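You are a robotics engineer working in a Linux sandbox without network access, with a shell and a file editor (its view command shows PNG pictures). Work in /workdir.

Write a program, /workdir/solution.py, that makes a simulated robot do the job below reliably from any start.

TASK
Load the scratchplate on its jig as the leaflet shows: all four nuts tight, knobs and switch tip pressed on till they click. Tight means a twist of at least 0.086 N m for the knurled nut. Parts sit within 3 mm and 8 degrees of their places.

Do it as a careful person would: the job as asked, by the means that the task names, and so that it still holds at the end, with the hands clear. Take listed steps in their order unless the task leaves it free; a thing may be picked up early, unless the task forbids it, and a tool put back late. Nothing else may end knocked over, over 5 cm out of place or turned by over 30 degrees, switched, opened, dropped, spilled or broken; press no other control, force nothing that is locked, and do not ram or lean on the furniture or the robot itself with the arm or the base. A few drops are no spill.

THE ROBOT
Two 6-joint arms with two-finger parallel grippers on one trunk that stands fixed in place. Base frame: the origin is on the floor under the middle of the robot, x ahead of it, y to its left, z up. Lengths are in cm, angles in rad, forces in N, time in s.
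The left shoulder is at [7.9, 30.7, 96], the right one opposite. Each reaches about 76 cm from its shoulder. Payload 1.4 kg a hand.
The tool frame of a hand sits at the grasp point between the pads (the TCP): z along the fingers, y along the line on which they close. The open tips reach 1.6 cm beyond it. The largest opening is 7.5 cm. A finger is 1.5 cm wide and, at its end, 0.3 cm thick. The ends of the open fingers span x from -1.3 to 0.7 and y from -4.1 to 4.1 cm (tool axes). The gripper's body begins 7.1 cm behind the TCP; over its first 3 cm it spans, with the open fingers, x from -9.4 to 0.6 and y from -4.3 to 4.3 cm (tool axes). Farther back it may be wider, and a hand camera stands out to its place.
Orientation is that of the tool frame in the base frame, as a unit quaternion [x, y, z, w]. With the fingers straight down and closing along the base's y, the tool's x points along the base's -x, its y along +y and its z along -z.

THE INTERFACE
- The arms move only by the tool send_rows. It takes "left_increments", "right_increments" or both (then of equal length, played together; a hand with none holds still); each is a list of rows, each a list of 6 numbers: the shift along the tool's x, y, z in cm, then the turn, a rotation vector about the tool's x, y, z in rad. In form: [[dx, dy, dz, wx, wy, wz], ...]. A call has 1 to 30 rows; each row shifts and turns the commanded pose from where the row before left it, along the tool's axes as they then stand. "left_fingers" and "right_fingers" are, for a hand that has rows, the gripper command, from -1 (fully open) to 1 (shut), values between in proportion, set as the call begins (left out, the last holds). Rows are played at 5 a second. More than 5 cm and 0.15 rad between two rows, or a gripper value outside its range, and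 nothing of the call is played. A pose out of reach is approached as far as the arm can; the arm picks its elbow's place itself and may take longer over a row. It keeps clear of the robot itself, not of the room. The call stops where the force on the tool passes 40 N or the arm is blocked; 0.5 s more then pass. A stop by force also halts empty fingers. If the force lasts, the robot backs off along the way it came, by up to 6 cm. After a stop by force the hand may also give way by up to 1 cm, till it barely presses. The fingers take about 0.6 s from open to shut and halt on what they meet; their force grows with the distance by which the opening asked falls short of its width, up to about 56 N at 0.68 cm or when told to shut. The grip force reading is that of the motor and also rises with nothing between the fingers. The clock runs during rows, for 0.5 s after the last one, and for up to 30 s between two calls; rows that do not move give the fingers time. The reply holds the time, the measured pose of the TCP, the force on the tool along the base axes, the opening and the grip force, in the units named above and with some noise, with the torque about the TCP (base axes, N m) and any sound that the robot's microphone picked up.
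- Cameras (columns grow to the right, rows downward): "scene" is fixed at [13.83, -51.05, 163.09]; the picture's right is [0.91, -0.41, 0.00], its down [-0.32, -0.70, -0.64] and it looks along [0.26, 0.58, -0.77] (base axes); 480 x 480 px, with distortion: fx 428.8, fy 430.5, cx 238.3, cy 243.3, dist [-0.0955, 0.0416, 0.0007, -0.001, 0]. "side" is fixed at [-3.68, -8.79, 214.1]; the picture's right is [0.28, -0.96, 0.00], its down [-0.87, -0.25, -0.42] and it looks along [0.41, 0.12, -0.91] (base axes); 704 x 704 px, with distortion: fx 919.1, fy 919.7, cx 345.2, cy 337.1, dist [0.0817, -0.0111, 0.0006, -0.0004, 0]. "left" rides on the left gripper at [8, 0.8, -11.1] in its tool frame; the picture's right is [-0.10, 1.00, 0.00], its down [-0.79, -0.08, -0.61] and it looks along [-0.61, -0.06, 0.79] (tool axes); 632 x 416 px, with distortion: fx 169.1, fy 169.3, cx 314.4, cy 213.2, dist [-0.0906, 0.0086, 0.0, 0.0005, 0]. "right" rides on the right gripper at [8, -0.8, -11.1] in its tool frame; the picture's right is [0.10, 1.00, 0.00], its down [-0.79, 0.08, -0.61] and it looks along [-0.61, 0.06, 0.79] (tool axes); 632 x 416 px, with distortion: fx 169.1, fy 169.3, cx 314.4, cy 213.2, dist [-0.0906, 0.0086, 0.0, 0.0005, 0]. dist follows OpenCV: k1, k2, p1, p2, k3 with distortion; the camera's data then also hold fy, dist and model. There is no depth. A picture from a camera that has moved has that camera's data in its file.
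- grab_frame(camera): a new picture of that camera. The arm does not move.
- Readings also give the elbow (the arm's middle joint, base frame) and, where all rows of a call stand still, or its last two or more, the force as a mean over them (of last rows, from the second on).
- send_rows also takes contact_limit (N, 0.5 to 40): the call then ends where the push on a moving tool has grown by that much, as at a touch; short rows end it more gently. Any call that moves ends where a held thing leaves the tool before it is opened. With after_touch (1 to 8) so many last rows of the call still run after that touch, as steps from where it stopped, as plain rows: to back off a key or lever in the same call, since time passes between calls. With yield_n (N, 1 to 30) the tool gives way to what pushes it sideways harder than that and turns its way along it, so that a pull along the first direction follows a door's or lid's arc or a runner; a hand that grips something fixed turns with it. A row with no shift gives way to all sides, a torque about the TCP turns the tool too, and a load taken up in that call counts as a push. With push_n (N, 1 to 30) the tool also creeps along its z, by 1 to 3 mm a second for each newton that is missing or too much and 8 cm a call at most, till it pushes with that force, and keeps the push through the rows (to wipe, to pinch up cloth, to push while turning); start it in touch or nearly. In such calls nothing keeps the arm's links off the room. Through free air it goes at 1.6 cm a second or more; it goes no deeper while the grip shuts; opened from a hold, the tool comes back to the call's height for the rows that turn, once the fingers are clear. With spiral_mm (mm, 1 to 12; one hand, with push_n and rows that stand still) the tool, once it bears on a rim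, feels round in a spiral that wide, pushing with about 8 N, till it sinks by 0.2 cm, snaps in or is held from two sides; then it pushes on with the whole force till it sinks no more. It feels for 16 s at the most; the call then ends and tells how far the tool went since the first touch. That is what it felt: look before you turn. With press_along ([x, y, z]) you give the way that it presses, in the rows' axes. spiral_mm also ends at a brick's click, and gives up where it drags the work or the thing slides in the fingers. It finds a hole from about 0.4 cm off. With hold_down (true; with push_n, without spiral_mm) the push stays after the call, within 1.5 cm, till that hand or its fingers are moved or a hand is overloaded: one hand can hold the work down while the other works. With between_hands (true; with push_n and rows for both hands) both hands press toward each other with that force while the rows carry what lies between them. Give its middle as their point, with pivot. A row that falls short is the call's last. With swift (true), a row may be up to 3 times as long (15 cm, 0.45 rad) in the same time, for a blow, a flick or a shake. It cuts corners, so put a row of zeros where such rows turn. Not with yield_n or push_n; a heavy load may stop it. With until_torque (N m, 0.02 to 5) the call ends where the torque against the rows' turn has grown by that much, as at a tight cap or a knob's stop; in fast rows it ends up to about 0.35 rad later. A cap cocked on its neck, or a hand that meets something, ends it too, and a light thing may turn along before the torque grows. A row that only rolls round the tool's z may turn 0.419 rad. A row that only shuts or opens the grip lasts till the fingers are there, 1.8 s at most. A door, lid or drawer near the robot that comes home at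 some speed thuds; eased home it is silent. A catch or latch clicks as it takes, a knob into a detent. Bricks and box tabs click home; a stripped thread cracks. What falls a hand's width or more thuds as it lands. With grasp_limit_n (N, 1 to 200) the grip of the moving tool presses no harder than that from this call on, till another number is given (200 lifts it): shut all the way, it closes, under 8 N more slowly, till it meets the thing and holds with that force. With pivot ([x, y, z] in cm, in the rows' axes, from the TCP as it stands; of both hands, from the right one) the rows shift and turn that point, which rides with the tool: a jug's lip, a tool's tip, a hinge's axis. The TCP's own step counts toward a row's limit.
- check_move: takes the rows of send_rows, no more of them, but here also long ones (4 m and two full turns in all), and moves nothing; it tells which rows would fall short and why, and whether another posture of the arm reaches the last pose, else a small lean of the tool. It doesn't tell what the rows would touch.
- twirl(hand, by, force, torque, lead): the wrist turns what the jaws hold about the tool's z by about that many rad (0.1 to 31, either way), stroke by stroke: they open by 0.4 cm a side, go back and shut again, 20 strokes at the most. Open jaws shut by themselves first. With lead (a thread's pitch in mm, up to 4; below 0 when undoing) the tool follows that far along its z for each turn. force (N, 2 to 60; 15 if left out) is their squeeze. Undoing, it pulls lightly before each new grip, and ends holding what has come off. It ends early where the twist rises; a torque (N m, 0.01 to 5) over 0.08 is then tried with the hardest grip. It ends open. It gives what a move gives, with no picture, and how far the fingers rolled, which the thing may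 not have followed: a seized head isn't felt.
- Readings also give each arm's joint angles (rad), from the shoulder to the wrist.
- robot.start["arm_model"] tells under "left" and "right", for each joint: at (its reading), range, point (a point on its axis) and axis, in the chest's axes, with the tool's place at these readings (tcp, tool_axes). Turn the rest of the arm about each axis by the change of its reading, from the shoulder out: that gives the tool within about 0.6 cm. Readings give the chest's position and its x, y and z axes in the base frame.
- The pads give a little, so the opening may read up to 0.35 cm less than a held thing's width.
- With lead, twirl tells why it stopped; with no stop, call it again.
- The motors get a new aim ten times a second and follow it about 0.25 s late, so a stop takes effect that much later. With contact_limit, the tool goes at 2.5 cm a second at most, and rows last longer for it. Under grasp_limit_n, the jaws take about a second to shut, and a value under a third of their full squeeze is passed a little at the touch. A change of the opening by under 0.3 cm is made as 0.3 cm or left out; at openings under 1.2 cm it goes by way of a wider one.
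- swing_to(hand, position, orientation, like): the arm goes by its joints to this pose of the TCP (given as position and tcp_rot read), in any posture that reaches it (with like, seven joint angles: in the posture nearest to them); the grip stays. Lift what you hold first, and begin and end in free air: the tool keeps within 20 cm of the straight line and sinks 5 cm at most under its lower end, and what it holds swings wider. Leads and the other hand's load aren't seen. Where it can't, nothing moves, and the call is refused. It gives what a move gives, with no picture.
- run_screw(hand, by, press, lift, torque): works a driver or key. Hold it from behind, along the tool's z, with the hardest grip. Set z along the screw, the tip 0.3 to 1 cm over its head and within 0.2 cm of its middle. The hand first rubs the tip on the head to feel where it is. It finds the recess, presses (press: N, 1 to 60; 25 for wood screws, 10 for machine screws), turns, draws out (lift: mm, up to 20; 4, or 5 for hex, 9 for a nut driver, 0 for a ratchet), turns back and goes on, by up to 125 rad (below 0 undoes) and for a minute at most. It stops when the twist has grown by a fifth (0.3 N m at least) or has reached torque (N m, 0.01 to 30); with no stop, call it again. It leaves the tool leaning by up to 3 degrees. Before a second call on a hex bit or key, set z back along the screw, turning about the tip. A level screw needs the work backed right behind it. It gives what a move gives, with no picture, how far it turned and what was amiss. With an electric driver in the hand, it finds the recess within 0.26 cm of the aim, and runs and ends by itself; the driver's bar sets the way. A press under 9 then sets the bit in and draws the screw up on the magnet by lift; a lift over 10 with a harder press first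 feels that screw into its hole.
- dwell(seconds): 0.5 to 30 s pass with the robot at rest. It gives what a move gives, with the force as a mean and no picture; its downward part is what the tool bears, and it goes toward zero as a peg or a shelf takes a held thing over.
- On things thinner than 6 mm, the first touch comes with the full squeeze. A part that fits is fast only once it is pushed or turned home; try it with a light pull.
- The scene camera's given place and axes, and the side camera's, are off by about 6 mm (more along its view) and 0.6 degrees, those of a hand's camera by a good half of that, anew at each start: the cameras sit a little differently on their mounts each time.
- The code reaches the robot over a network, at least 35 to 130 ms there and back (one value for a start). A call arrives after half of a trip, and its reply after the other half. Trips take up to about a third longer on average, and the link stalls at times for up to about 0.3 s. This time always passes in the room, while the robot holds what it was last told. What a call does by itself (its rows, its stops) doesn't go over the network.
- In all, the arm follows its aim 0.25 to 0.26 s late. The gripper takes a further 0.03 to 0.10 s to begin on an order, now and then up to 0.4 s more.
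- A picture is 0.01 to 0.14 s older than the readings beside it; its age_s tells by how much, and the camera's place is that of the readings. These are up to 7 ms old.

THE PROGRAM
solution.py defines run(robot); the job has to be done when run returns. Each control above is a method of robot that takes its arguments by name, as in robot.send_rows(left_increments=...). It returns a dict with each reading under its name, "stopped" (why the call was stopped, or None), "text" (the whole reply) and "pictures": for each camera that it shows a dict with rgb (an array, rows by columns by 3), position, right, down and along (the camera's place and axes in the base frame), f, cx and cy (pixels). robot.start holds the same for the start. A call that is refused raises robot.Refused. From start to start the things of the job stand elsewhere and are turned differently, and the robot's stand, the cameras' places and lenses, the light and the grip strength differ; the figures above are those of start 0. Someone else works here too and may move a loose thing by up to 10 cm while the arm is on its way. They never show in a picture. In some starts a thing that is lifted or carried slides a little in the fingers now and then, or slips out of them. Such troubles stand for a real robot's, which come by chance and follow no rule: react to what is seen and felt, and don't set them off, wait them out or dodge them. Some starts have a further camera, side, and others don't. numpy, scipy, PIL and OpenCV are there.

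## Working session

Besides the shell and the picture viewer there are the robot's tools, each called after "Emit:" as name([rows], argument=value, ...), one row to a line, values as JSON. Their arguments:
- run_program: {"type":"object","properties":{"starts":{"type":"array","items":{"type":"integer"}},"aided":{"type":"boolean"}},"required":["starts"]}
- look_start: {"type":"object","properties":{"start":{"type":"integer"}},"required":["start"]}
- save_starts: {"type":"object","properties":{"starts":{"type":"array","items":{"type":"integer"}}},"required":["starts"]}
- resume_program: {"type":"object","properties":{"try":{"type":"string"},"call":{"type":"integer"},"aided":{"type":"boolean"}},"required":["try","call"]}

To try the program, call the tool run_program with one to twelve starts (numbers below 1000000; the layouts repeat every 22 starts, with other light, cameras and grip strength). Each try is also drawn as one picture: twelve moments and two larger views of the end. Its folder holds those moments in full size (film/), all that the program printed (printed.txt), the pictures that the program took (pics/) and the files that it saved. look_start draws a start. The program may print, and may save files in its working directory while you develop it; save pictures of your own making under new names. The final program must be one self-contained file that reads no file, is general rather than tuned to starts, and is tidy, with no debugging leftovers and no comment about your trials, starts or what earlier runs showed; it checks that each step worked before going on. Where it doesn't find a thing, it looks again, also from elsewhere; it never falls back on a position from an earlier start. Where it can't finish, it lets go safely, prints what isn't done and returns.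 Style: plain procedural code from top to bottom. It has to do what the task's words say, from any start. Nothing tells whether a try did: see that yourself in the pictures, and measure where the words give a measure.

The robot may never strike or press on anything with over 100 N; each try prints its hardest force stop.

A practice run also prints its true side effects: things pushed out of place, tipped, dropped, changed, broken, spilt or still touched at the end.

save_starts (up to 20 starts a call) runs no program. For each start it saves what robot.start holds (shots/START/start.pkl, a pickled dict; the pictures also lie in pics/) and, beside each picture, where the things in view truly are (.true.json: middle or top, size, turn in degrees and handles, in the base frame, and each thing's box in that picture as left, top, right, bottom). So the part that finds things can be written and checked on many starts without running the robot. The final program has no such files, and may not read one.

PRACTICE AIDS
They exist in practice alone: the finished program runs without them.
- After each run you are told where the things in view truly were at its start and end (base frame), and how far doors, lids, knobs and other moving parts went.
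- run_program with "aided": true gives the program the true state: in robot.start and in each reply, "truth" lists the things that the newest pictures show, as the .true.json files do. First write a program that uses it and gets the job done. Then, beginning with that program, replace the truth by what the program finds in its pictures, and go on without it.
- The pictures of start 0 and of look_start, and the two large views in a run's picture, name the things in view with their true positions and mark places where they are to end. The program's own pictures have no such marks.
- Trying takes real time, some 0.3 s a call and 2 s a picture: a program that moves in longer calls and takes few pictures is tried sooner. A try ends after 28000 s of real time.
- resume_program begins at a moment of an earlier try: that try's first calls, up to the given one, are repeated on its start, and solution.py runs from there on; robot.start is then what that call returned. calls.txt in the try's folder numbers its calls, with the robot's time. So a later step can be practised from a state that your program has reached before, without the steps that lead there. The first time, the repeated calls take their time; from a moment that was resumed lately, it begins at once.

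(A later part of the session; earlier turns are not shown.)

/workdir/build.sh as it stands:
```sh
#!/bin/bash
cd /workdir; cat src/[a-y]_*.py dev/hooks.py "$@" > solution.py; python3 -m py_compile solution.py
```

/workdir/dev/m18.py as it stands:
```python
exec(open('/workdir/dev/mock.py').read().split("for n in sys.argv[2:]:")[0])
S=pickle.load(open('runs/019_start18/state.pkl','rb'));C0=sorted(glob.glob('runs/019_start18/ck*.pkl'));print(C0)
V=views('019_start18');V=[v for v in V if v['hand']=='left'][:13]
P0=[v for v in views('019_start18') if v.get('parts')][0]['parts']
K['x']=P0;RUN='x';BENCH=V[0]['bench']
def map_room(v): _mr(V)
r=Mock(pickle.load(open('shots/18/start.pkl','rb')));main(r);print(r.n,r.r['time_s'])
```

```bash
cd /workdir && sed -i "s/^P0=.*/P0=S['parts'];print([(p['kind'],p['placed'],p['pose'][:3,3].round(1).tolist()) for p in P0])/" dev/m18.py; python3 dev/m18.py dev/empty.py 2>&1 | cut -c1-900; cat /tmp/m1.txt
```

```text
[]
[('plate', False, [6.5, -33.8, 1.2]), ('cap', False, [-18.0, -13.4, -0.0]), ('cap', False, [-17.8, -7.3, 0.0]), ('cap', False, [-20.5, 12.6, 0.0]), ('pickup', False, [-10.9, -7.4, 0.0]), ('pickup', False, [-8.8, 16.3, 0.0]), ('pickup', False, [-19.9, 2.2, 0.0]), ('jack', False, [-14.4, -26.7, 0.0]), ('pot', False, [4.3, -16.1, 0.0]), ('pot', False, [-12.3, -36.0, -0.0]), ('knob', False, [-21.1, -41.2, 0.0]), ('knob', False, [-25.4, -39.1, 0.0]), ('strip', False, [-20.7, -27.2, 0.0]), ('nut', False, [-20.6, -19.4, 1.3]), ('nut', False, [-20.6, -30.9, 1.3]), ('nut', False, [-20.7, -27.0, 1.3]), ('nut', False, [-20.6, -23.2, 1.3]), ('switch', False, [-9.1, -16.6, 0.0]), ('tip', False, [-8.0, -24.4, 0.4])]
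   pickup 65   pickup 93   pickup 117   cap 144   cap 170   cap 198   pot 226   pot 252   jack 278   switch 305   plate 358   nut 434   nut 512   nut 589   nut 663   tip 745   knob 785   knob 827The scratchplate is loaded.
304 829.8000000000421
== 23 [65. 23.]
   pickup 60   pickup 85   pickup 110   cap 137   cap 165   cap 192   pot 222   pot 294   jack 319   switch 348   plate 428   nut 503   nut 580   nut 658   nut 736   tip 848   knob 878   knob 907The scratchplate is loaded.
   calls 335 pics 157 robot 910s cpu 30s
```

```bash
cd /workdir && ./build.sh dev/empty.py
```

```text
(no output)
```

Emit:
run_program(starts=[44,48,49,50,52,57,62,64], aided=true)

```text
start 44: the program ran to its end; ended at 1570 s after 706 calls; force stops 0; side effects: none; picture: runs/023_start44/film.png
truly, at the start (base frame, cm): single-coil pickup middle [38.9, 47.7, 75.0], turned -37.0 degrees; pickup cap middle [41.1, 28.5, 74.9], turned -99.0 degrees; single-coil pickup middle [42.5, 39.0, 75.0], turned -104.0 degrees; pickup cap middle [39.8, 21.6, 74.9], turned 75.0 degrees; single-coil pickup middle [42.1, 33.4, 75.0], turned -90.0 degrees; pickup cap middle [49.3, 24.5, 74.9], turned 7.0 degrees; toggle switch middle [54.9, 17.8, 76.5], turned -1.0 degrees; potentiometer middle [45.4, 5.1, 75.8], turned 20.0 degrees; potentiometer middle [45.3, -3.5, 75.8], turned 79.0 degrees; output jack middle [48.1, 12.9, 75.5], turned 170.0 degrees; tortoiseshell scratchplate middle [59.8, 1.2, 75.3], turned -90.0 degrees; knurled nut middle [39.1, 13.6, 75.5], turned -90.0 degrees; knurled nut middle [39.1, 9.8, 75.5], turned -90.0 degrees; knurled nut middle [39.1, 6.0, 75.5], turned -90.0 degrees; knurled nut middle [39.1, 2.2, 75.5], turned -90.0 degrees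; dome knob middle [43.5, -8.3, 74.9], turned -59.0 degrees
truly, at the end (base frame, cm): single-coil pickup middle [62.2, 29.3, 77.2], turned -90.0 degrees; pickup cap middle [62.3, 40.5, 77.4], turned -90.0 degrees; single-coil pickup middle [62.3, 40.5, 77.2], turned -90.0 degrees; pickup cap middle [62.3, 34.9, 77.4], turned 90.0 degrees; single-coil pickup middle [62.2, 34.9, 77.2], turned -90.0 degrees; pickup cap middle [62.2, 29.4, 77.4], turned -90.0 degrees; toggle switch middle [54.9, 37.8, 77.5], turned 88.0 degrees; potentiometer middle [54.6, 33.0, 77.9], turned -91.0 degrees; potentiometer middle [54.6, 28.2, 77.9], turned -93.0 degrees; output jack middle [56.1, 23.5, 76.9], turned -92.0 degrees; tortoiseshell scratchplate middle [59.8, 33.2, 77.7], turned -90.0 degrees; knurled nut middle [54.9, 37.8, 78.1], turned -61.0 degrees; knurled nut middle [54.9, 28.1, 78.1], turned -63.0 degrees; knurled nut middle [56.1, 23.5, 78.1], turned -117.0 degrees; knurled nut middle [55.0, 33.0, 78.1], turned -89.0 degrees; dome knob middle [54.9, 28.1, 79.4], turned -59.0 degrees
The scratchplate is loaded.

start 48: the program ran to its end; ended at 2080 s after 1018 calls; force stops 0; side effects: none; picture: runs/023_start48/film.png
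truly, at the start (base frame, cm): single-coil pickup middle [49.0, 36.3, 75.0], turned 102.0 degrees; pickup cap middle [45.4, 15.6, 74.9], turned 90.0 degrees; single-coil pickup middle [50.5, 28.5, 75.0], turned -90.0 degrees; pickup cap middle [40.2, 3.2, 74.9], turned 174.0 degrees; single-coil pickup middle [50.7, 23.9, 75.0], turned -91.0 degrees; pickup cap middle [52.3, 16.6, 74.9], turned -10.0 degrees; toggle switch middle [43.4, 31.8, 76.5], turned 170.0 degrees; potentiometer middle [45.9, 7.9, 75.8], turned -136.0 degrees; potentiometer middle [49.3, -15.7, 75.8], turned 158.0 degrees; output jack middle [53.9, 5.3, 75.5], turned 175.0 degrees; tortoiseshell scratchplate middle [64.8, -8.8, 75.3], turned -90.0 degrees; knurled nut middle [44.1, 3.6, 75.5], turned -90.0 degrees; knurled nut middle [44.1, -0.2, 75.5], turned -90.0 degrees; knurled nut middle [44.1, -4.0, 75.5], turned -90.0 degrees; knurled nut middle [44.1, -7.8, 75.5], turned -90.0 degrees; dome knob middle [68.1, 8.2, 74.9], turned -78.0 degrees
truly, at the end (base frame, cm): single-coil pickup middle [67.2, 19.4, 77.2], turned 91.0 degrees; pickup cap middle [67.1, 30.6, 77.4], turned 90.0 degrees; single-coil pickup middle [67.2, 30.6, 77.2], turned -90.0 degrees; pickup cap middle [67.2, 25.0, 77.4], turned -90.0 degrees; single-coil pickup middle [67.2, 25.0, 77.2], turned -89.0 degrees; pickup cap middle [67.2, 19.4, 77.4], turned 90.0 degrees; toggle switch middle [59.9, 27.8, 77.5], turned 87.0 degrees; potentiometer middle [59.6, 23.0, 77.9], turned -90.0 degrees; potentiometer middle [59.6, 18.2, 77.9], turned -93.0 degrees; output jack middle [61.1, 13.5, 76.9], turned -92.0 degrees; tortoiseshell scratchplate middle [64.7, 23.2, 77.7], turned -90.0 degrees; knurled nut middle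 [59.9, 27.8, 78.1], turned -92.0 degrees; knurled nut middle [59.9, 23.0, 78.1], turned -68.0 degrees; knurled nut middle [59.9, 18.1, 78.1], turned -83.0 degrees; knurled nut middle [61.1, 13.5, 78.1], turned -99.0 degrees; dome knob middle [70.0, 8.4, 74.9], turned -76.0 degrees
Stopped because no way was found to take the knob. Not done: knob.

start 49: the program ran to its end; ended at 656 s after 464 calls; force stops 0; side effects: none; picture: runs/023_start49/film.png
truly, at the start (base frame, cm): single-coil pickup middle [44.3, 34.4, 75.0], turned -160.0 degrees; pickup cap middle [42.6, 19.7, 74.9], turned -69.0 degrees; single-coil pickup middle [38.7, 31.5, 75.0], turned 2.0 degrees; pickup cap middle [43.3, 14.2, 74.9], turned -95.0 degrees; single-coil pickup middle [39.7, 8.7, 75.0], turned 72.0 degrees; pickup cap middle [35.6, 20.8, 74.9], turned -175.0 degrees; toggle switch middle [45.2, 26.1, 76.5], turned 57.0 degrees; potentiometer middle [47.7, -3.0, 75.8], turned 70.0 degrees; potentiometer middle [41.5, -17.2, 75.8], turned 111.0 degrees; output jack middle [60.7, 6.9, 75.5], turned -117.0 degrees; tortoiseshell scratchplate middle [59.8, -8.8, 75.3], turned -90.0 degrees; knurled nut middle [39.1, 3.6, 75.5], turned -90.0 degrees; knurled nut middle [39.1, -0.2, 75.5], turned -90.0 degrees; knurled nut middle [39.1, -4.0, 75.5], turned -90.0 degrees; knurled nut middle [39.1, -7.8, 75.5], turned -90.0 degrees; dome knob middle [47.5, 3.4, 74.9], turned 46.0 degrees
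truly, at the end (base frame, cm): single-coil pickup middle [37.1, 25.2, 74.9], turned -74.0 degrees; pickup cap middle [42.6, 19.7, 74.9], turned -69.0 degrees; single-coil pickup middle [62.3, 25.0, 77.2], turned -90.0 degrees; pickup cap middle [43.3, 14.2, 74.9], turned -95.0 degrees; single-coil pickup middle [62.2, 30.6, 77.2], turned 90.0 degrees; pickup cap middle [37.6, 17.6, 74.9], turned 158.0 degrees; toggle switch middle [45.2, 26.1, 76.5], turned 57.0 degrees; potentiometer middle [47.7, -3.0, 75.8], turned 70.0 degrees; potentiometer middle [41.5, -17.2, 75.8], turned 111.0 degrees; output jack middle [60.7, 6.9, 75.5], turned -117.0 degrees; tortoiseshell scratchplate middle [59.8, -8.8, 75.3], turned -90.0 degrees; knurled nut middle [39.1, 3.6, 75.5], turned -90.0 degrees; knurled nut middle [39.1, -0.2, 75.5], turned -90.0 degrees; knurled nut middle [39.1, -4.0, 75.5], turned -90.0 degrees; knurled nut middle [39.1, -7.8, 75.5], turned -90.0 degrees; dome knob middle [47.5, 3.4, 74.9], turned 46.0 degrees
Stopped because the pickup could not be put in its place. Not done: pickup, cap, cap, cap, pot, pot, jack, switch, plate, nut, nut, nut, nut, tip, knob, knob.

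start 50: the program ran to its end; ended at 392 s after 208 calls; force stops 0; side effects: none; picture: runs/023_start50/film.png
truly, at the start (base frame, cm): single-coil pickup middle [43.5, 37.0, 75.0], turned -13.0 degrees; pickup cap middle [49.6, 17.9, 74.9], turned 82.0 degrees; single-coil pickup middle [47.0, 28.4, 75.0], turned -93.0 degrees; pickup cap middle [70.3, 7.6, 74.9], turned 68.0 degrees; single-coil pickup middle [47.9, 22.8, 75.0], turned 94.0 degrees; pickup cap middle [43.3, 10.9, 74.9], turned 127.0 degrees; toggle switch middle [49.7, 34.6, 76.5], turned 90.0 degrees; potentiometer middle [55.2, 7.2, 75.8], turned -30.0 degrees; potentiometer middle [49.1, 1.5, 75.8], turned -13.0 degrees; output jack middle [43.5, -20.7, 75.5], turned -116.0 degrees; tortoiseshell scratchplate middle [64.0, -8.9, 75.3], turned -90.0 degrees; knurled nut middle [44.1, 3.6, 75.5], turned -90.0 degrees; knurled nut middle [44.1, -0.2, 75.5], turned -90.0 degrees; knurled nut middle [44.1, -4.0, 75.5], turned -90.0 degrees; knurled nut middle [44.1, -7.8, 75.5], turned -90.0 degrees; dome knob middle [51.5, -13.0, 74.9], turned -144.0 degrees
truly, at the end (base frame, cm): single-coil pickup middle [67.2, 30.6, 77.2], turned -90.0 degrees; pickup cap middle [67.2, 30.7, 77.4], turned 90.0 degrees; single-coil pickup middle [67.2, 25.0, 77.2], turned -90.0 degrees; pickup cap middle [72.0, 8.8, 74.9], turned 90.0 degrees; single-coil pickup middle [67.3, 19.4, 77.2], turned 90.0 degrees; pickup cap middle [67.2, 25.0, 77.4], turned 90.0 degrees; toggle switch middle [49.7, 34.6, 76.5], turned 90.0 degrees; potentiometer middle [55.2, 7.2, 75.8], turned -30.0 degrees; potentiometer middle [49.1, 1.5, 75.8], turned -13.0 degrees; output jack middle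 [43.5, -20.7, 75.5], turned -116.0 degrees; tortoiseshell scratchplate middle [64.0, -8.9, 75.3], turned -90.0 degrees; knurled nut middle [44.1, 3.6, 75.5], turned -90.0 degrees; knurled nut middle [44.1, -0.2, 75.5], turned -90.0 degrees; knurled nut middle [44.1, -4.0, 75.5], turned -90.0 degrees; knurled nut middle [44.1, -7.8, 75.5], turned -90.0 degrees; dome knob middle [51.5, -13.0, 74.9], turned -144.0 degrees
Stopped because no way was found to take the cap. Not done: cap, pot, pot, jack, switch, plate, nut, nut, nut, nut, tip, knob, knob.

start 52: the program ran to its end; ended at 577 s after 336 calls; force stops 0; side effects: none; picture: runs/023_start52/film.png
truly, at the start (base frame, cm): single-coil pickup middle [38.3, 41.4, 75.0], turned -11.0 degrees; pickup cap middle [25.5, 22.7, 74.9], turned -11.0 degrees; single-coil pickup middle [29.1, 43.4, 75.0], turned 88.0 degrees; pickup cap middle [33.0, 19.4, 74.9], turned -106.0 degrees; single-coil pickup middle [37.3, 27.9, 75.0], turned -3.0 degrees; pickup cap middle [35.0, 14.7, 74.9], turned -83.0 degrees; toggle switch middle [30.6, 25.3, 76.5], turned -31.0 degrees; potentiometer middle [23.8, 32.1, 75.8], turned 3.0 degrees; potentiometer middle [37.8, 8.5, 75.8], turned -67.0 degrees; output jack middle [35.9, 3.5, 75.5], turned 72.0 degrees; tortoiseshell scratchplate middle [52.1, -2.6, 75.3], turned -97.0 degrees; knurled nut middle [29.1, 8.6, 75.5], turned -90.0 degrees; knurled nut middle [29.1, 4.8, 75.5], turned -90.0 degrees; knurled nut middle [29.1, 1.0, 75.5], turned -90.0 degrees; knurled nut middle [29.1, -2.8, 75.5], turned -90.0 degrees; dome knob middle [24.7, -4.7, 74.9], turned -170.0 degrees
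truly, at the end (base frame, cm): single-coil pickup middle [52.2, 30.0, 77.2], turned -90.0 degrees; pickup cap middle [52.2, 24.4, 77.4], turned 90.0 degrees; single-coil pickup middle [52.2, 24.4, 77.2], turned -90.0 degrees; pickup cap middle [52.2, 30.1, 77.4], turned -90.0 degrees; single-coil pickup middle [52.2, 35.6, 77.2], turned -90.0 degrees; pickup cap middle [52.1, 35.6, 77.4], turned -90.0 degrees; toggle switch middle [30.6, 25.3, 76.5], turned -31.0 degrees; potentiometer middle [44.6, 23.2, 77.9], turned -88.0 degrees; potentiometer middle [44.5, 28.0, 77.9], turned -90.0 degrees; output jack middle [35.9, 3.5, 75.5], turned 72.0 degrees; tortoiseshell scratchplate middle [52.1, -2.6, 75.3], turned -97.0 degrees; knurled nut middle [29.1, 8.6, 75.5], turned -90.0 degrees; knurled nut middle [29.1, 4.8, 75.5], turned -90.0 degrees; knurled nut middle [29.1, 1.0, 75.5], turned -90.0 degrees; knurled nut middle [29.1, -2.8, 75.5], turned -90.0 degrees; dome knob middle [24.7, -4.7, 74.9], turned -170.0 degrees
Stopped because no way was found to take the pot. Not done: pot, jack, switch, plate, nut, nut, nut, nut, tip, knob, knob.

start 57: the program ran to its end; ended at 766 s after 445 calls; force stops 0; side effects: none; picture: runs/023_start57/film.png
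truly, at the start (base frame, cm): single-coil pickup middle [52.6, 36.7, 75.0], turned 174.0 degrees; pickup cap middle [43.4, 37.0, 74.9], turned -143.0 degrees; single-coil pickup middle [50.4, 12.3, 75.0], turned -89.0 degrees; pickup cap middle [49.8, 28.4, 74.9], turned 91.0 degrees; single-coil pickup middle [47.5, 22.1, 75.0], turned 60.0 degrees; pickup cap middle [41.9, 11.0, 74.9], turned -24.0 degrees; toggle switch middle [50.3, 3.9, 76.5], turned 32.0 degrees; potentiometer middle [40.0, 2.9, 75.8], turned 4.0 degrees; potentiometer middle [51.5, -8.7, 75.8], turned 7.0 degrees; output jack middle [54.1, -20.0, 75.5], turned -134.0 degrees; tortoiseshell scratchplate middle [66.6, -7.7, 75.3], turned -88.0 degrees; knurled nut middle [44.1, 3.6, 75.5], turned -90.0 degrees; knurled nut middle [44.1, -0.2, 75.5], turned -90.0 degrees; knurled nut middle [44.1, -4.0, 75.5], turned -90.0 degrees; knurled nut middle [44.1, -7.8, 75.5], turned -90.0 degrees; dome knob middle [39.7, -9.5, 74.9], turned -79.0 degrees
truly, at the end (base frame, cm): single-coil pickup middle [67.2, 19.4, 77.2], turned 90.0 degrees; pickup cap middle [67.2, 19.4, 77.4], turned 90.0 degrees; single-coil pickup middle [67.2, 25.0, 77.2], turned -90.0 degrees; pickup cap middle [67.3, 30.6, 77.4], turned 89.0 degrees; single-coil pickup middle [67.3, 30.6, 77.2], turned 90.0 degrees; pickup cap middle [67.3, 25.0, 77.4], turned 90.0 degrees; toggle switch middle [50.3, 3.9, 76.5], turned 32.0 degrees; potentiometer middle [40.0, 2.9, 75.8], turned 4.0 degrees; potentiometer middle [51.5, -8.7, 75.8], turned 7.0 degrees; output jack middle [54.1, -20.0, 75.5], turned -134.0 degrees; tortoiseshell scratchplate middle [66.6, -7.7, 75.3], turned -88.0 degrees; knurled nut middle [44.1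, 3.6, 75.5], turned -90.0 degrees; knurled nut middle [44.1, -0.2, 75.5], turned -90.0 degrees; knurled nut middle [44.1, -4.0, 75.5], turned -90.0 degrees; knurled nut middle [44.1, -7.8, 75.5], turned -90.0 degrees; dome knob middle [39.7, -9.5, 74.9], turned -79.0 degrees
Stopped because the cap was not found. Not done: cap, pot, pot, jack, switch, plate, nut, nut, nut, nut, tip, knob, knob.

start 62: the program ran to its end; ended at 854 s after 486 calls; force stops 0; side effects: none; picture: runs/023_start62/film.png
truly, at the start (base frame, cm): single-coil pickup middle [17.4, 45.9, 75.0], turned 83.0 degrees; pickup cap middle [9.6, 52.9, 74.9], turned -146.0 degrees; single-coil pickup middle [15.2, 63.7, 75.0], turned 134.0 degrees; pickup cap middle [25.6, 40.7, 74.9], turned -40.0 degrees; single-coil pickup middle [30.5, 45.5, 75.0], turned -133.0 degrees; pickup cap middle [29.8, 36.3, 74.9], turned -50.0 degrees; toggle switch middle [38.4, 40.3, 76.5], turned 92.0 degrees; potentiometer middle [47.4, 49.8, 75.8], turned 8.0 degrees; potentiometer middle [49.4, 24.2, 75.8], turned -38.0 degrees; output jack middle [41.7, 29.4, 75.5], turned -61.0 degrees; tortoiseshell scratchplate middle [61.2, 39.5, 75.3], turned -37.0 degrees; knurled nut middle [32.2, 30.2, 75.5], turned -45.0 degrees; knurled nut middle [34.9, 27.5, 75.5], turned -45.0 degrees; knurled nut middle [37.5, 24.8, 75.5], turned -45.0 degrees; knurled nut middle [40.2, 22.1, 75.5], turned -45.0 degrees; dome knob middle [42.7, 13.0, 74.9], turned 129.0 degrees
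truly, at the end (base frame, cm): single-coil pickup middle [37.3, 57.7, 77.2], turned -45.0 degrees; pickup cap middle [37.3, 57.7, 77.4], turned 135.0 degrees; single-coil pickup middle [33.4, 61.7, 77.2], turned 135.0 degrees; pickup cap middle [33.4, 61.7, 77.4], turned -45.0 degrees; single-coil pickup middle [29.4, 65.6, 77.2], turned -45.0 degrees; pickup cap middle [29.4, 65.6, 77.4], turned -45.0 degrees; toggle switch middle [38.4, 40.3, 76.5], turned 92.0 degrees; potentiometer middle [32.8, 51.4, 77.9], turned -45.0 degrees; potentiometer middle [29.4, 54.9, 77.9], turned -45.0 degrees; output jack middle [41.7, 29.4, 75.5], turned -61.0 degrees; tortoiseshell scratchplate middle [61.2, 39.5, 75.3], turned -37.0 degrees; knurled nut middle [32.2, 30.2, 75.5], turned -45.0 degrees; knurled nut middle [34.9, 27.5, 75.5], turned -45.0 degrees; knurled nut middle [37.5, 24.8, 75.5], turned -45.0 degrees; knurled nut middle [40.2, 22.1, 75.5], turned -45.0 degrees; dome knob middle [42.7, 13.0, 74.9], turned 129.0 degrees
Stopped because the pot was not found. Not done: pot, jack, switch, plate, nut, nut, nut, nut, tip, knob, knob.

start 64: the program ran to its end; ended at 1507 s after 743 calls; force stops 0; side effects: none; picture: runs/023_start64/film.png
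truly, at the start (base frame, cm): single-coil pickup middle [53.1, 44.2, 75.0], turned -101.0 degrees; pickup cap middle [48.4, 23.0, 74.9], turned -79.0 degrees; single-coil pickup middle [46.2, 33.7, 75.0], turned -93.0 degrees; pickup cap middle [45.1, 18.2, 74.9], turned -87.0 degrees; single-coil pickup middle [47.3, 28.6, 75.0], turned -102.0 degrees; pickup cap middle [47.5, 14.1, 74.9], turned -92.0 degrees; toggle switch middle [58.5, 11.8, 76.5], turned -78.0 degrees; potentiometer middle [50.4, 8.1, 75.8], turned -21.0 degrees; potentiometer middle [48.6, 0.9, 75.8], turned -106.0 degrees; output jack middle [50.9, -14.0, 75.5], turned -15.0 degrees; tortoiseshell scratchplate middle [62.9, -3.2, 75.3], turned -90.0 degrees; knurled nut middle [44.1, 8.6, 75.5], turned -90.0 degrees; knurled nut middle [44.1, 4.8, 75.5], turned -90.0 degrees; knurled nut middle [44.1, 1.0, 75.5], turned -90.0 degrees; knurled nut middle [44.1, -2.8, 75.5], turned -90.0 degrees; dome knob middle [46.8, -13.9, 74.9], turned -67.0 degrees
truly, at the end (base frame, cm): single-coil pickup middle [67.2, 24.4, 77.2], turned -90.0 degrees; pickup cap middle [67.2, 30.0, 77.4], turned -90.0 degrees; single-coil pickup middle [67.2, 30.0, 77.2], turned -90.0 degrees; pickup cap middle [67.2, 24.4, 77.4], turned -90.0 degrees; single-coil pickup middle [67.2, 35.6, 77.2], turned -89.0 degrees; pickup cap middle [67.2, 35.6, 77.4], turned -90.0 degrees; toggle switch middle [59.9, 32.8, 77.5], turned -90.0 degrees; potentiometer middle [59.6, 23.2, 77.9], turned -90.0 degrees; potentiometer middle [59.6, 28.0, 78.0], turned -91.0 degrees; output jack middle [61.2, 18.5, 76.9], turned 90.0 degrees; tortoiseshell scratchplate middle [64.8, 28.3, 77.7], turned -89.0 degrees; knurled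 nut middle [59.9, 32.8, 78.1], turned -91.0 degrees; knurled nut middle [59.9, 28.0, 78.1], turned -93.0 degrees; knurled nut middle [42.0, 0.2, 74.5], turned -57.0 degrees; knurled nut middle [44.1, -2.8, 75.5], turned -90.0 degrees; dome knob middle [46.8, -13.9, 74.9], turned -67.0 degrees
Stopped because no way was found to take the nut. Not done: nut, nut, tip, knob, knob.
```

```bash
cd /workdir && for s in runs/023_*; do echo "== $s $(cat $s/printed.txt | tail -2 | cut -c1-200)"; grep " CK " $s/out.txt | sed 's/\[[0-9]* //; s/s\] CK//' | tr '\n' ' '; echo; tail -1 $s/out.txt; done
```

```text
== runs/023_start44 The scratchplate is loaded.
99 pickup 136 pickup 190 pickup 236 cap 283 cap 344 cap 380 pot 423 pot 523 jack 559 switch 612 plate 796 nut 972 nut 1144 nut 1338 nut 1473 tip 1507 knob 1566 knob 
[706 1570s] real 2106.682 cpu 92.818 rss 271
== runs/023_start48 Stopped because no way was found to take the knob. Not done: knob.
104 pickup 139 pickup 177 pickup 231 cap 280 cap 331 cap 602 pot 804 pot 839 jack 884 switch 1025 plate 1211 nut 1403 nut 1581 nut 1819 nut 1979 tip 2033 knob 
[1018 2080s] real 2601.56 cpu 80.093 rss 276
== runs/023_start49 Stopped because the pickup could not be put in its place. Not done: pickup, cap, cap, cap, pot, pot, jack, switch, plate, nut, nut, nut, nut, tip, knob, knob.
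99 pickup 155 pickup 
[464 656s] real 609.989 cpu 52.697 rss 280
== runs/023_start50 Stopped because no way was found to take the cap. Not done: cap, pot, pot, jack, switch, plate, nut, nut, nut, nut, tip, knob, knob.
114 pickup 152 pickup 261 pickup 309 cap 353 cap 
[208 392s] real 413.336 cpu 46.4 rss 270
== runs/023_start52 Stopped because no way was found to take the pot. Not done: pot, jack, switch, plate, nut, nut, nut, nut, tip, knob, knob.
99 pickup 147 pickup 186 pickup 228 cap 256 cap 294 cap 496 pot 
[336 577s] real 640.907 cpu 47.966 rss 277
== runs/023_start57 Stopped because the cap was not found. Not done: cap, pot, pot, jack, switch, plate, nut, nut, nut, nut, tip, knob, knob.
102 pickup 406 pickup 461 pickup 563 cap 633 cap 
[445 766s] real 770.046 cpu 45.731 rss 272
== runs/023_start62 Stopped because the pot was not found. Not done: pot, jack, switch, plate, nut, nut, nut, nut, tip, knob, knob.
252 pickup 292 pickup 336 pickup 369 cap 406 cap 445 cap 740 pot 
[486 854s] real 896.425 cpu 68.412 rss 290
== runs/023_start64 Stopped because no way was found to take the nut. Not done: nut, nut, tip, knob, knob.
232 pickup 404 pickup 463 pickup 502 cap 536 cap 568 cap 632 pot 667 pot 838 jack 867 switch 1086 plate 1278 nut 1466 nut 
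[743 1507s] real 2029.877 cpu 103.825 rss 270
```

View /workdir/runs/023_start44/film.png

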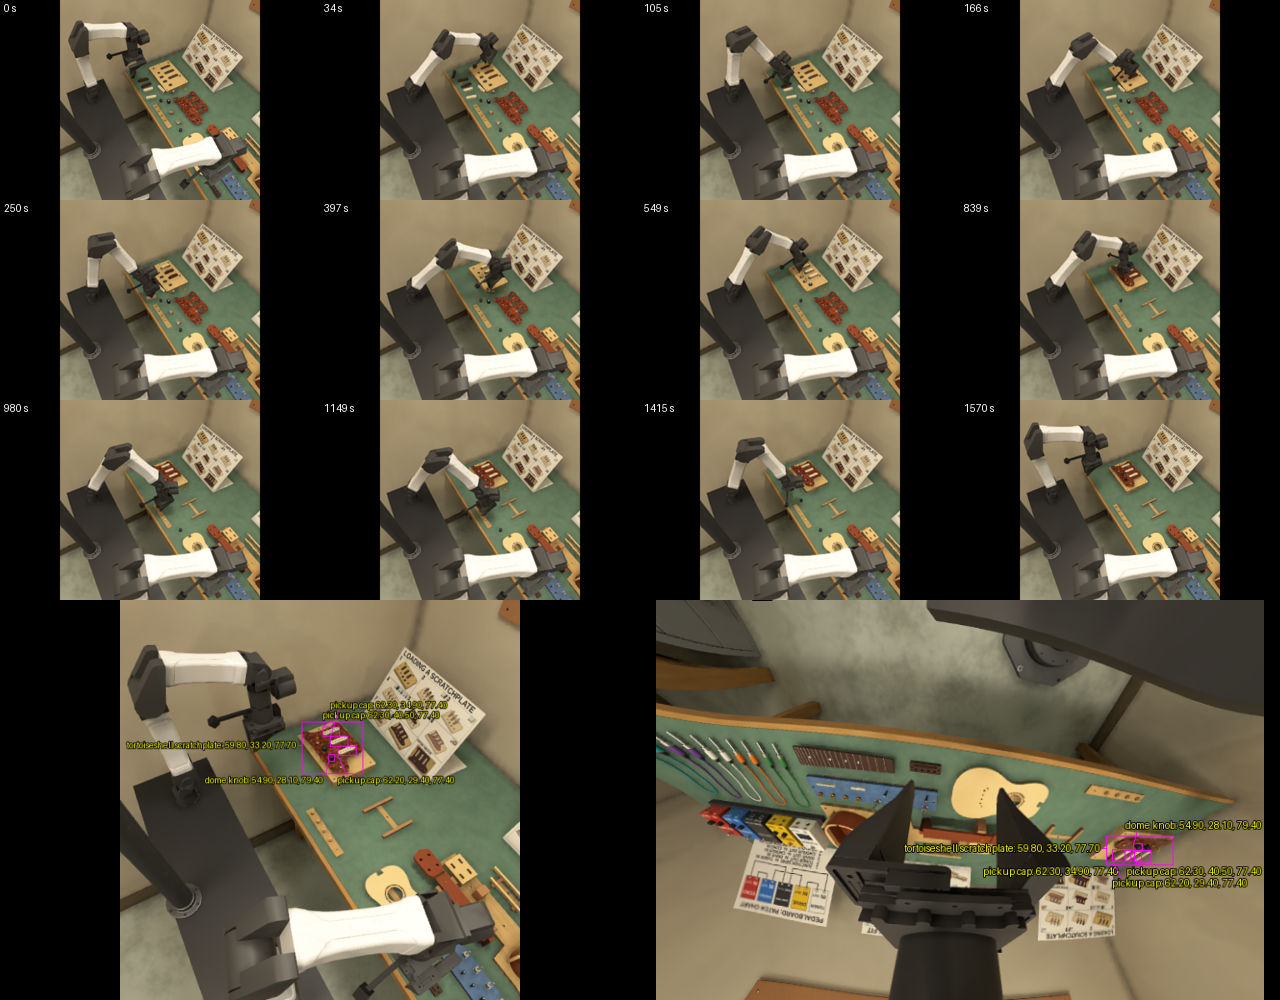

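```bash
cd /workdir && cat > dev/lg.sh <<'EOF'
#!/bin/bash
# lg.sh run fromcall tocall [pattern to drop]
awk -v a=$2 -v b=$3 '{n=substr($1,2)+0; if(n>=a&&n<=b)print}' /workdir/runs/$1/out.txt | grep -v "${4:-zzzz}" | sed -E "s/  +/ /g; s/\[ /[/g; s/ \]/]/g; s/([ [-])0\./\1./g; s/\('T', /T/; s/, /,/g; s/TEXT send_rows//" | cut -c1-${W:-170}
EOF
chmod +x dev/lg.sh; a=$(grep -n "CK switch" runs/023_start44/out.txt | sed 's/.*\[\([0-9]*\) .*/\1/'); dev/lg.sh 023_start44 $a 999 "align\|tighten\|lag\|  fit"
```

```text
[302 559s] sits? .112 .163 [-.08 . .6 . .3 .] T[-4.9,4.7],91.0,0,[1.0,6.0])
[302 559s] CK switch
[302 559s] plan plate left True -.48
[303 564s] pick plate left [-.001 .75 -.]
[307 569s] held .665 [-.084 .013 -.133 -. -.001 -.001] (48,69)
[310 576s] plate .664 [-.085 -.035 6.74] [6.732 6.716 6.699 6.813] [.004 -.108 .002] (106,109) T[-.1,.2],-90.0,6,[6.2,8.3])
[313 580s] plate .614 [-.016 -.083 6.183] [6.142 6.146 6.151 6.292] [-.001 -.115 -.001] (76,82) T[.0,.2],-90.0,6,[5.7,7.8])
[315 584s] plate .597 [-.045 .049 5.147] [5.1 5.109 5.118 5.26] [-.002 -.111 .001] (58,65) T[-.1,.3],-90.0,6,[4.6,6.7])
[317 586s] plate .617 [.018 .101 4.774] [4.741 4.74 4.739 4.876] [. -.116 -.002] (57,62) T[.0,.4],-90.0,6,[4.3,6.4])
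[319 590s] plate .667 [.098 .127 4.619] [4.633 4.614 4.595 4.633] [.004 -.048 -.003] (56,58) T[.1,.3],-90.0,3,[4.3,5.4])
[319 590s] peck [. .]
[321 596s] plate .558 [.177 .024 4.232] [4.194 4.196 4.198 4.341] [-. -.119 .002] (55,59) T[.1,.2],-90.0,7,[3.7,5.8])
[321 596s] peck [-.039 -.091]
[323 600s] plate .559 [.239 -.038 4.188] [4.151 4.151 4.15 4.299] [. -.125 .004] (56,60) T[.0,.2],-90.0,7,[3.7,5.9])
[323 600s] peck [-.13 -.109]
[329 612s] laid .618 [.01 -.023 .077 -.001 -.002 -.005] [.063 .068 .074 .081 .073 .08 .086] T[.0,.2],-90.0,0,[3.6,3.8])
[329 612s] CK plate
[329 612s] plan nut left True -.12
[330 620s] pick nut left [-. .3 .]
[334 624s] held .208 [-.228 .025 .103 .007 -.004 -.003] (53,58)
[336 630s] slid? .41 .476 [.375 -. -.3 . .15 .] [-4.826 4.631 7.186] T[-4.9,4.4],-13.0,1,[7.2,7.7])
[345 642s] peck [. .] .0 [-.12 -.011 -.398]
[347 646s] down [-.017 .12 .122 -. .001 -.003] (44,44) T[-5.0,4.6],-13.0,1,[4.5,4.9])
[351 656s] arc [. .15 .] 1.353 -1.047
[353 662s] nut at 4.55 .348 (47,47) T[-4.9,4.8],-150.0,0,[4.3,4.7])
[389 784s]  stopped in row 8 (left hand): the torque grew by the amount asked; the commanded pose is now the measured one
[391 789s]  stopped in row 7 (left hand): the torque grew by the amount asked; the commanded pose is now the measured one
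[395 796s] nut at 3.75 .572 (59,59) T[-4.9,4.7],-61.0,0,[3.8,4.3])
[395 796s] CK nut
[395 796s] plan nut left True -.04
[398 810s] pick nut left [. .2 -.]
[402 814s] held .431 [-.015 -.014 .061 .003 .003 -.] (79,88)
[405 821s] slid? .391 .403 [-.3 . .45 . .15 -.] [-4.871 .06 6.9] T[-5.0,.1],-18.0,0,[6.9,7.4])
[408 826s] peck [. .] .0 [-.095 .078 -.293]
[410 829s] down [-.003 .025 -.045 -.001 -.001 .002] (84,84) T[-4.9,.0],-18.0,0,[4.3,4.8])
[414 839s] arc [. .1 .] 1.257 -1.143
[416 844s] nut at 4.45 .432 (87,87) T[-4.9,.0],-155.0,0,[4.3,4.7])
[449 953s]  stopped in row 13 (left hand): the torque grew by the amount asked; the commanded pose is now the measured one
[451 962s]  stopped in row 13 (left hand): the torque grew by the amount asked; the commanded pose is now the measured one
[455 972s] nut at 3.75 .529 (98,98) T[-4.9,.0],-90.0,0,[3.8,4.3])
[455 972s] CK nut
[455 972s] plan nut left True -.04
[457 982s] pick nut left [. .2 -.]
[461 987s] held .489 [.002 -.007 -.014 .001 .002 .002] (64,69)
[464 993s] slid? .268 .356 [.225 -. -.9 . .3 .] [-4.74 -4.71 7.078] T[-4.9,-4.7],-23.0,0,[7.1,7.5])
[468 1000s] peck [. .] .0 [-.15 .083 -.439]
[470 1003s] down [-.055 .01 -.024 -.005 -.004 .001] (97,99) T[-4.9,-4.8],-24.0,0,[4.3,4.8])
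[474 1013s] arc [. .1 .] 1.16 -1.24
[476 1018s] nut at 4.5 .428 (99,99) T[-4.9,-4.9],-161.0,0,[4.3,4.7])
[509 1127s]  stopped in row 13 (left hand): the torque grew by the amount asked; the commanded pose is now the measured one
[511 1136s]  stopped in row 8 (left hand): the torque grew by the amount asked; the commanded pose is now the measured one
[515 1144s] nut at 3.75 .555 (95,98) T[-4.9,-4.9],-63.0,0,[3.8,4.3])
[515 1144s] CK nut
[515 1144s] plan nut left True -.12
[517 1150s] pick nut left [. .3 -.]
[521 1155s] held .526 [.065 -.008 .12 -.001 .004 -.001] (79,88)
[524 1161s] slid? .486 .505 [-.3 -. .3 . . .] [-3.521 -9.553 6.01] T[-3.7,-9.6],-29.0,0,[6.1,6.5])
[532 1177s] arc [. .15 .] 1.07 -1.33
[534 1184s] nut at 4.45 .577 (100,100) T[-3.7,-9.5],-166.0,0,[4.3,4.7])
[570 1300s]  stopped in row 9 (left hand): the held thing left the tool; the commanded pose is now the measured one
[576 1319s]  stopped in row 16 (left hand): the held thing left the tool; the commanded pose is now the measured one
[578 1327s]  stopped in row 6 (left hand): the torque grew by the amount asked; the commanded pose is now the measured one
[580 1331s]  stopped in row 6 (left hand): the torque grew by the amount asked; the commanded pose is now the measured one
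[584 1338s] nut at 3.75 .555 (99,100) T[-3.7,-9.5],-117.0,0,[3.8,4.3])
[584 1338s] CK nut
[590 1348s] tip [2,1] .219 [4.243 -16.579 .42] [.918 .396 .] [(0.48544833064079285,np.float64(-1.0))]
[590 1348s] plan tip left False -.275
[591 1353s] pick tip left [.407 .7 .]
[592 1353s] tip .315 [. .17 .033 .007 -. -.]
[610 1390s] tip [0,2] .048 [-17.427 -6.67 .42] [-.149 -.989 .] [(1.6621770858764648,np.float64(-1.0))]
[610 1390s] plan tip left False -.675
[613 1404s] pick tip left [-1.72 -.4 .]
[614 1404s] tip .119 [. .055 .108 .048 . -.]
[631 1438s] tip [0,2] .048 [-18.444 -5.421 .78] [. . 1.] [(-.8550032377243042,np.float64(1.0)),(-.2580169141292572,np.float64(1.0))]
[631 1438s] plan tip left True -.12
[633 1446s] pick tip left [-.842 .3 .]
[634 1446s] tip .088 [-.029 .035 . . . -.031]
[642 1459s] peck [. .] .0 [-.09 .026 -.246]
[644 1462s] down [-.06 .012 .177 -.002 -.006 .001] (113,113) None
[645 1464s] press 5 [-.02 .079 -.15] 5.675 [1.6,-.5,3.8]
[646 1466s] press 8 [-.05 .058 -.349] 5.525 [-2.9,-.5,5.1]
[647 1466s]  heard: snap
[647 1467s] press 11 [-.07 .006 -.797] 5.326 [-6.2,-.9,7.1]
[652 1473s] pressed on None
[652 1473s] CK tip
[652 1473s] plan knob left True -.04
[653 1479s] pick knob left [-. .2 .]
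[657 1484s] held .617 [-.002 .001 -.002 .003 .003 .001] (52,53)
[659 1488s] slid? .407 .435 [-.9 . .75 -. -.3 .] [-4.831 .003 7.12] T[-16.3,-41.3],-59.0,0,[.0,1.8])
[662 1492s] peck [. .] .0 [.034 -.019 -.427]
[664 1496s] down [.143 -. .011 .001 -.003 -.001] (94,94) T[-16.3,-41.3],-59.0,0,[.0,1.8])
[665 1497s] press 5 [-.02 .02 -.07] 4.61 [-4.0,.2,4.4]
[666 1499s] press 8 [-.06 .01 -.139] 4.541 [-3.3,-.3,8.6]
[667 1499s]  heard: snap
[667 1501s] press 11 [-.091 -.021 -.307] 4.471 [-.2,.7,13.9]
[672 1507s] pressed on T[-16.3,-41.3],-59.0,0,[.0,1.8])
[672 1507s] CK knob
[672 1507s] plan knob left True -.2
[674 1515s] pick knob left [. .4 -.]
[678 1520s] held .64 [-.069 -.001 .023 .001 .001 .002] (67,93)
[681 1527s] slid? .411 .431 [.3 . -.45 . -.3 .] [-4.77 -4.711 7.049] T[-5.1,-4.7],-59.0,1,[7.1,9.0])
[690 1539s] peck [. .] .0 [-.015 -.034 -.071]
[691 1542s] peck [.046 .094] .0 [.007 .119 -.1]
[692 1545s] peck [.136 -.038] -.0 [.054 -.021 -.1]
[693 1548s] peck [-.13 -.002] .0 [-.128 -.063 -.127]
[694 1551s] peck [.184 .049] -.0 [.145 -.042 -.37]
[696 1554s] down [.228 -.036 -.042 -.003 -.003 .001] (80,85) T[-4.9,-4.8],-59.0,1,[4.6,6.5])
[697 1556s] press 5 [-.01 .03 -.09] 4.558 [-1.9,.0,8.3]
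[698 1558s] press 8 [-.06 -.02 -.187] 4.468 [.8,.4,13.5]
[699 1558s]  heard: snap
[699 1560s] press 11 [-.119 .049 -.347] 4.37 [-4.5,.0,15.2]
[704 1566s] pressed on T[-4.9,-4.9],-59.0,0,[4.5,6.3])
[704 1566s] CK knob
[706 1570s] real 2106.682 cpu 92.818 rss 271
```

```bash
cd /workdir && dev/lg.sh 023_start49 0 999 "align" | awk 'NR<=90'
```

```text
[42 47s] plan pickup left True -.28
[45 75s] pick pickup left [-.313 .5 .]
[46 75s] fit .697 .441 [-.091 -.015 -. . -. -.004] (338,358)
[48 80s] lag [-.061 -.044 -.034 -. -.002 -.001] width 1.38 1.39 27.1 T[-20.1,-14.2],72.0,0,[.0,1.9])
[49 80s] held .529 [.064 -.004 -.014 .003 .008 .003] (318,356)
[51 85s] slid? .621 .629 [.375 . -.3 . -. -.] [2.25 7.575 3.809] T[2.2,7.6],90.0,1,[3.6,5.7])
[55 91s] peck [. .] .0 [-.064 .034 -.245]
[57 94s] down [-.003 -.026 .137 .002 .002 -.002] (312,331) T[2.4,7.6],90.0,0,[2.2,4.2])
[62 99s] sits? .6 .502 [.08 -.04 .45 . . .] T[2.4,7.6],90.0,0,[2.2,4.1])
[62 99s] CK pickup
[62 99s] plan pickup left True -.363
[63 105s] pick pickup left [1.597 .5 -.]
[64 105s] fit .664 .53 [.051 .003 -. -. -. .003] (168,169)
[66 110s] lag [-.007 -.118 -.031 -.002 -.001 .001] width 1.38 1.39 27.1 T[-21.2,8.5],2.0,0,[.0,1.9])
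[67 110s] held .521 [.122 -.011 .005 .002 .003 .002] (133,138)
[72 121s] slid? .621 .641 [.6 . -.3 -. . .] [2.559 1.986 4.07] T[2.4,2.0],-90.0,0,[4.0,6.0])
[82 135s] peck [. .] .0 [.132 .103 -.125]
[83 138s] peck [-.093 -.041] .003 [-.064 -.001 -.197]
[84 141s] peck [-.006 -.121] -.008 [.064 -.259 -.145]
[85 144s] peck [-.011 -.041] .01 [.011 -.012 -.106]
[86 147s] peck [-.126 .114] -.003 [-.027 .155 -.284]
[88 149s] down [.084 . .001 -.003 -.001 -.004] (290,309) T[2.5,2.0],-90.0,0,[2.2,4.1])
[93 155s] sits? .577 .498 [-.08 . .45 . . .] T[2.5,2.0],-90.0,0,[2.2,4.1])
[93 155s] CK pickup
[93 155s] plan pickup left True -1.571
[96 166s] pick pickup left [1.91 .5 .]
[97 166s] fit .65 .547 [.043 .037 -. -. -. -.003] (91,91)
[99 170s] lag [.065 .078 .011 -. .001 -.002] width 1.39 1.39 27.8 T[-15.6,11.4],-161.0,0,[.0,1.9])
[100 170s] held .51 [-.088 -.007 .025 .007 .002 .002] (87,88)
[101 170s]  heard: thud | stopped in row 24 (left hand): the held thing left the tool; the commanded pose is now the measured one
[101 176s] DROPPED pickup [-21.052 4.734 11.577] T[-23.4,1.4],-39.0,106,[-.5,2.4])
[157 240s] plan pickup left True -.96
[161 251s] pick pickup left [.897 .6 -.]
[162 251s] fit .413 .471 [-.151 -.025 -. -. -. -.034] (287,310)
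[164 256s] lag [-.233 -.008 -.11 -. .003 .002] width 1.9 1.39 27.6 T[-23.4,1.4],-41.0,96,[-.2,2.4])
[166 258s] plan pickup left True -.96
[167 260s] pick pickup left [.863 .6 -.]
[168 260s] fit .376 .482 [.131 -.108 -. -. -. -.076] (282,306)
[170 265s] lag [-.099 .079 -.045 -.006 . -.001] width 1.87 1.39 27.3 T[-23.3,1.4],165.0,89,[.0,2.5])
[216 320s] plan pickup left True -.96
[219 330s] pick pickup left [.82 .6 -.]
[220 330s] fit .424 .478 [-.296 -.108 . -. -. -.077] (276,300)
[222 334s] lag [-.125 .011 -.056 -.005 .008 -.001] width 1.89 1.39 27.2 T[-23.3,1.4],134.0,89,[.0,2.4])
[224 336s] plan pickup left True -.96
[226 340s] pick pickup left [.743 .6 -.]
[227 340s] fit .372 .433 [-.257 .092 . -. . -.066] (268,295)
[229 345s] lag [-.07 .006 -.029 -.003 .001 .001] width 1.87 1.39 27.2 T[-23.4,1.5],18.0,90,[.0,2.4])
[275 400s] plan pickup left True -.96
[278 409s] pick pickup left [.718 .6 -.]
[279 409s] fit .405 .458 [-.368 -.058 . -. . -.093] (260,289)
[281 414s] lag [-.041 .017 -.131 -.001 -.001 -.003] width 1.86 1.39 27.3 T[-23.3,1.7],-63.0,91,[.0,2.4])
[283 416s] plan pickup left True -.96
[284 418s] pick pickup left [.625 .6 -.]
[285 418s] fit .352 .485 [.111 .207 . -. -. -.03] (245,270)
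[287 423s] lag [-.2 -.028 -.186 -.005 .013 .009] width 1.95 1.39 26.5 T[-23.2,1.7],-56.0,101,[-.3,2.4])
[333 478s] plan pickup left True -.96
[336 487s] pick pickup left [.607 .6 -.]
[337 487s] fit .395 .507 [.724 -.095 -. . -. -.076] (239,274)
[337 487s] plan pickup left True -.28
[338 490s] pick pickup left [.53 .5 -.]
[339 490s] fit .401 .42 [-.935 .062 . -. -. .065] (203,227)
[339 490s] plan pickup left True -.983
[340 492s] pick pickup left [.596 .6 -.]
[341 492s] fit .372 .468 [-.26 -.006 . -. -. -.004] (240,273)
[343 496s] lag [-.077 -.082 .026 -.001 .003 .007] width 1.89 1.39 27.6 T[-23.3,1.9],108.0,89,[.0,2.5])
[345 499s] plan pickup left True -1.017
[346 501s] pick pickup left [.592 .6 -.]
[347 501s] fit .355 .448 [.136 .08 -. -. . -.02] (235,273)
[349 505s] lag [-.109 .113 -.037 -.003 .001 .002] width 2.02 1.39 26.5 T[-23.2,1.9],-58.0,103,[-.4,2.4])
[378 538s] plan pickup left True -.98
[380 546s] pick pickup left [.566 .5 -.]
[381 546s] fit .412 .515 [.752 -.088 -. . -. -.068] (235,256)
[381 546s] plan pickup left True -.28
[383 551s] pick pickup left [.498 .5 -.]
[384 551s] fit .42 .467 [-.042 -.024 . . -. -.028] (199,223)
[386 555s] lag [-.128 .039 .053 . . .003] width 1.87 1.39 28.0 T[-23.2,2.1],-52.0,90,[.0,2.4])
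[388 557s] plan pickup left True -.28
[390 561s] pick pickup left [.47 .5 -.]
[391 561s] fit .448 .52 [.064 -.057 -. -. . -.071] (190,220)
[393 566s] lag [-.083 .144 -.028 -.005 .009 .] width 1.92 1.39 26.8 T[-23.0,2.1],-68.0,97,[-.2,2.4])
[422 598s] plan pickup left True -.28
[424 606s] pick pickup left [.386 .5 -.]
[425 606s] fit .387 .532 [.33 -.14 -. . . -.076] (159,185)
[427 610s] lag [-.133 -.022 -.125 -.005 .001 .001] width 1.94 1.39 27.4 T[-22.9,2.2],-73.0,99,[-.3,2.4])
[429 612s] plan pickup left True -.28
[430 615s] pick pickup left [.311 .5 -.]
[431 615s] fit .409 .515 [.139 .139 . . -. -.018] (148,168)
[433 619s] lag [-.183 .065 -.159 -.003 .007 .001] width 1.97 1.39 26.4 T[-22.7,2.2],-74.0,102,[-.4,2.4])
[464 656s] real 609.989 cpu 52.697 rss 280
```

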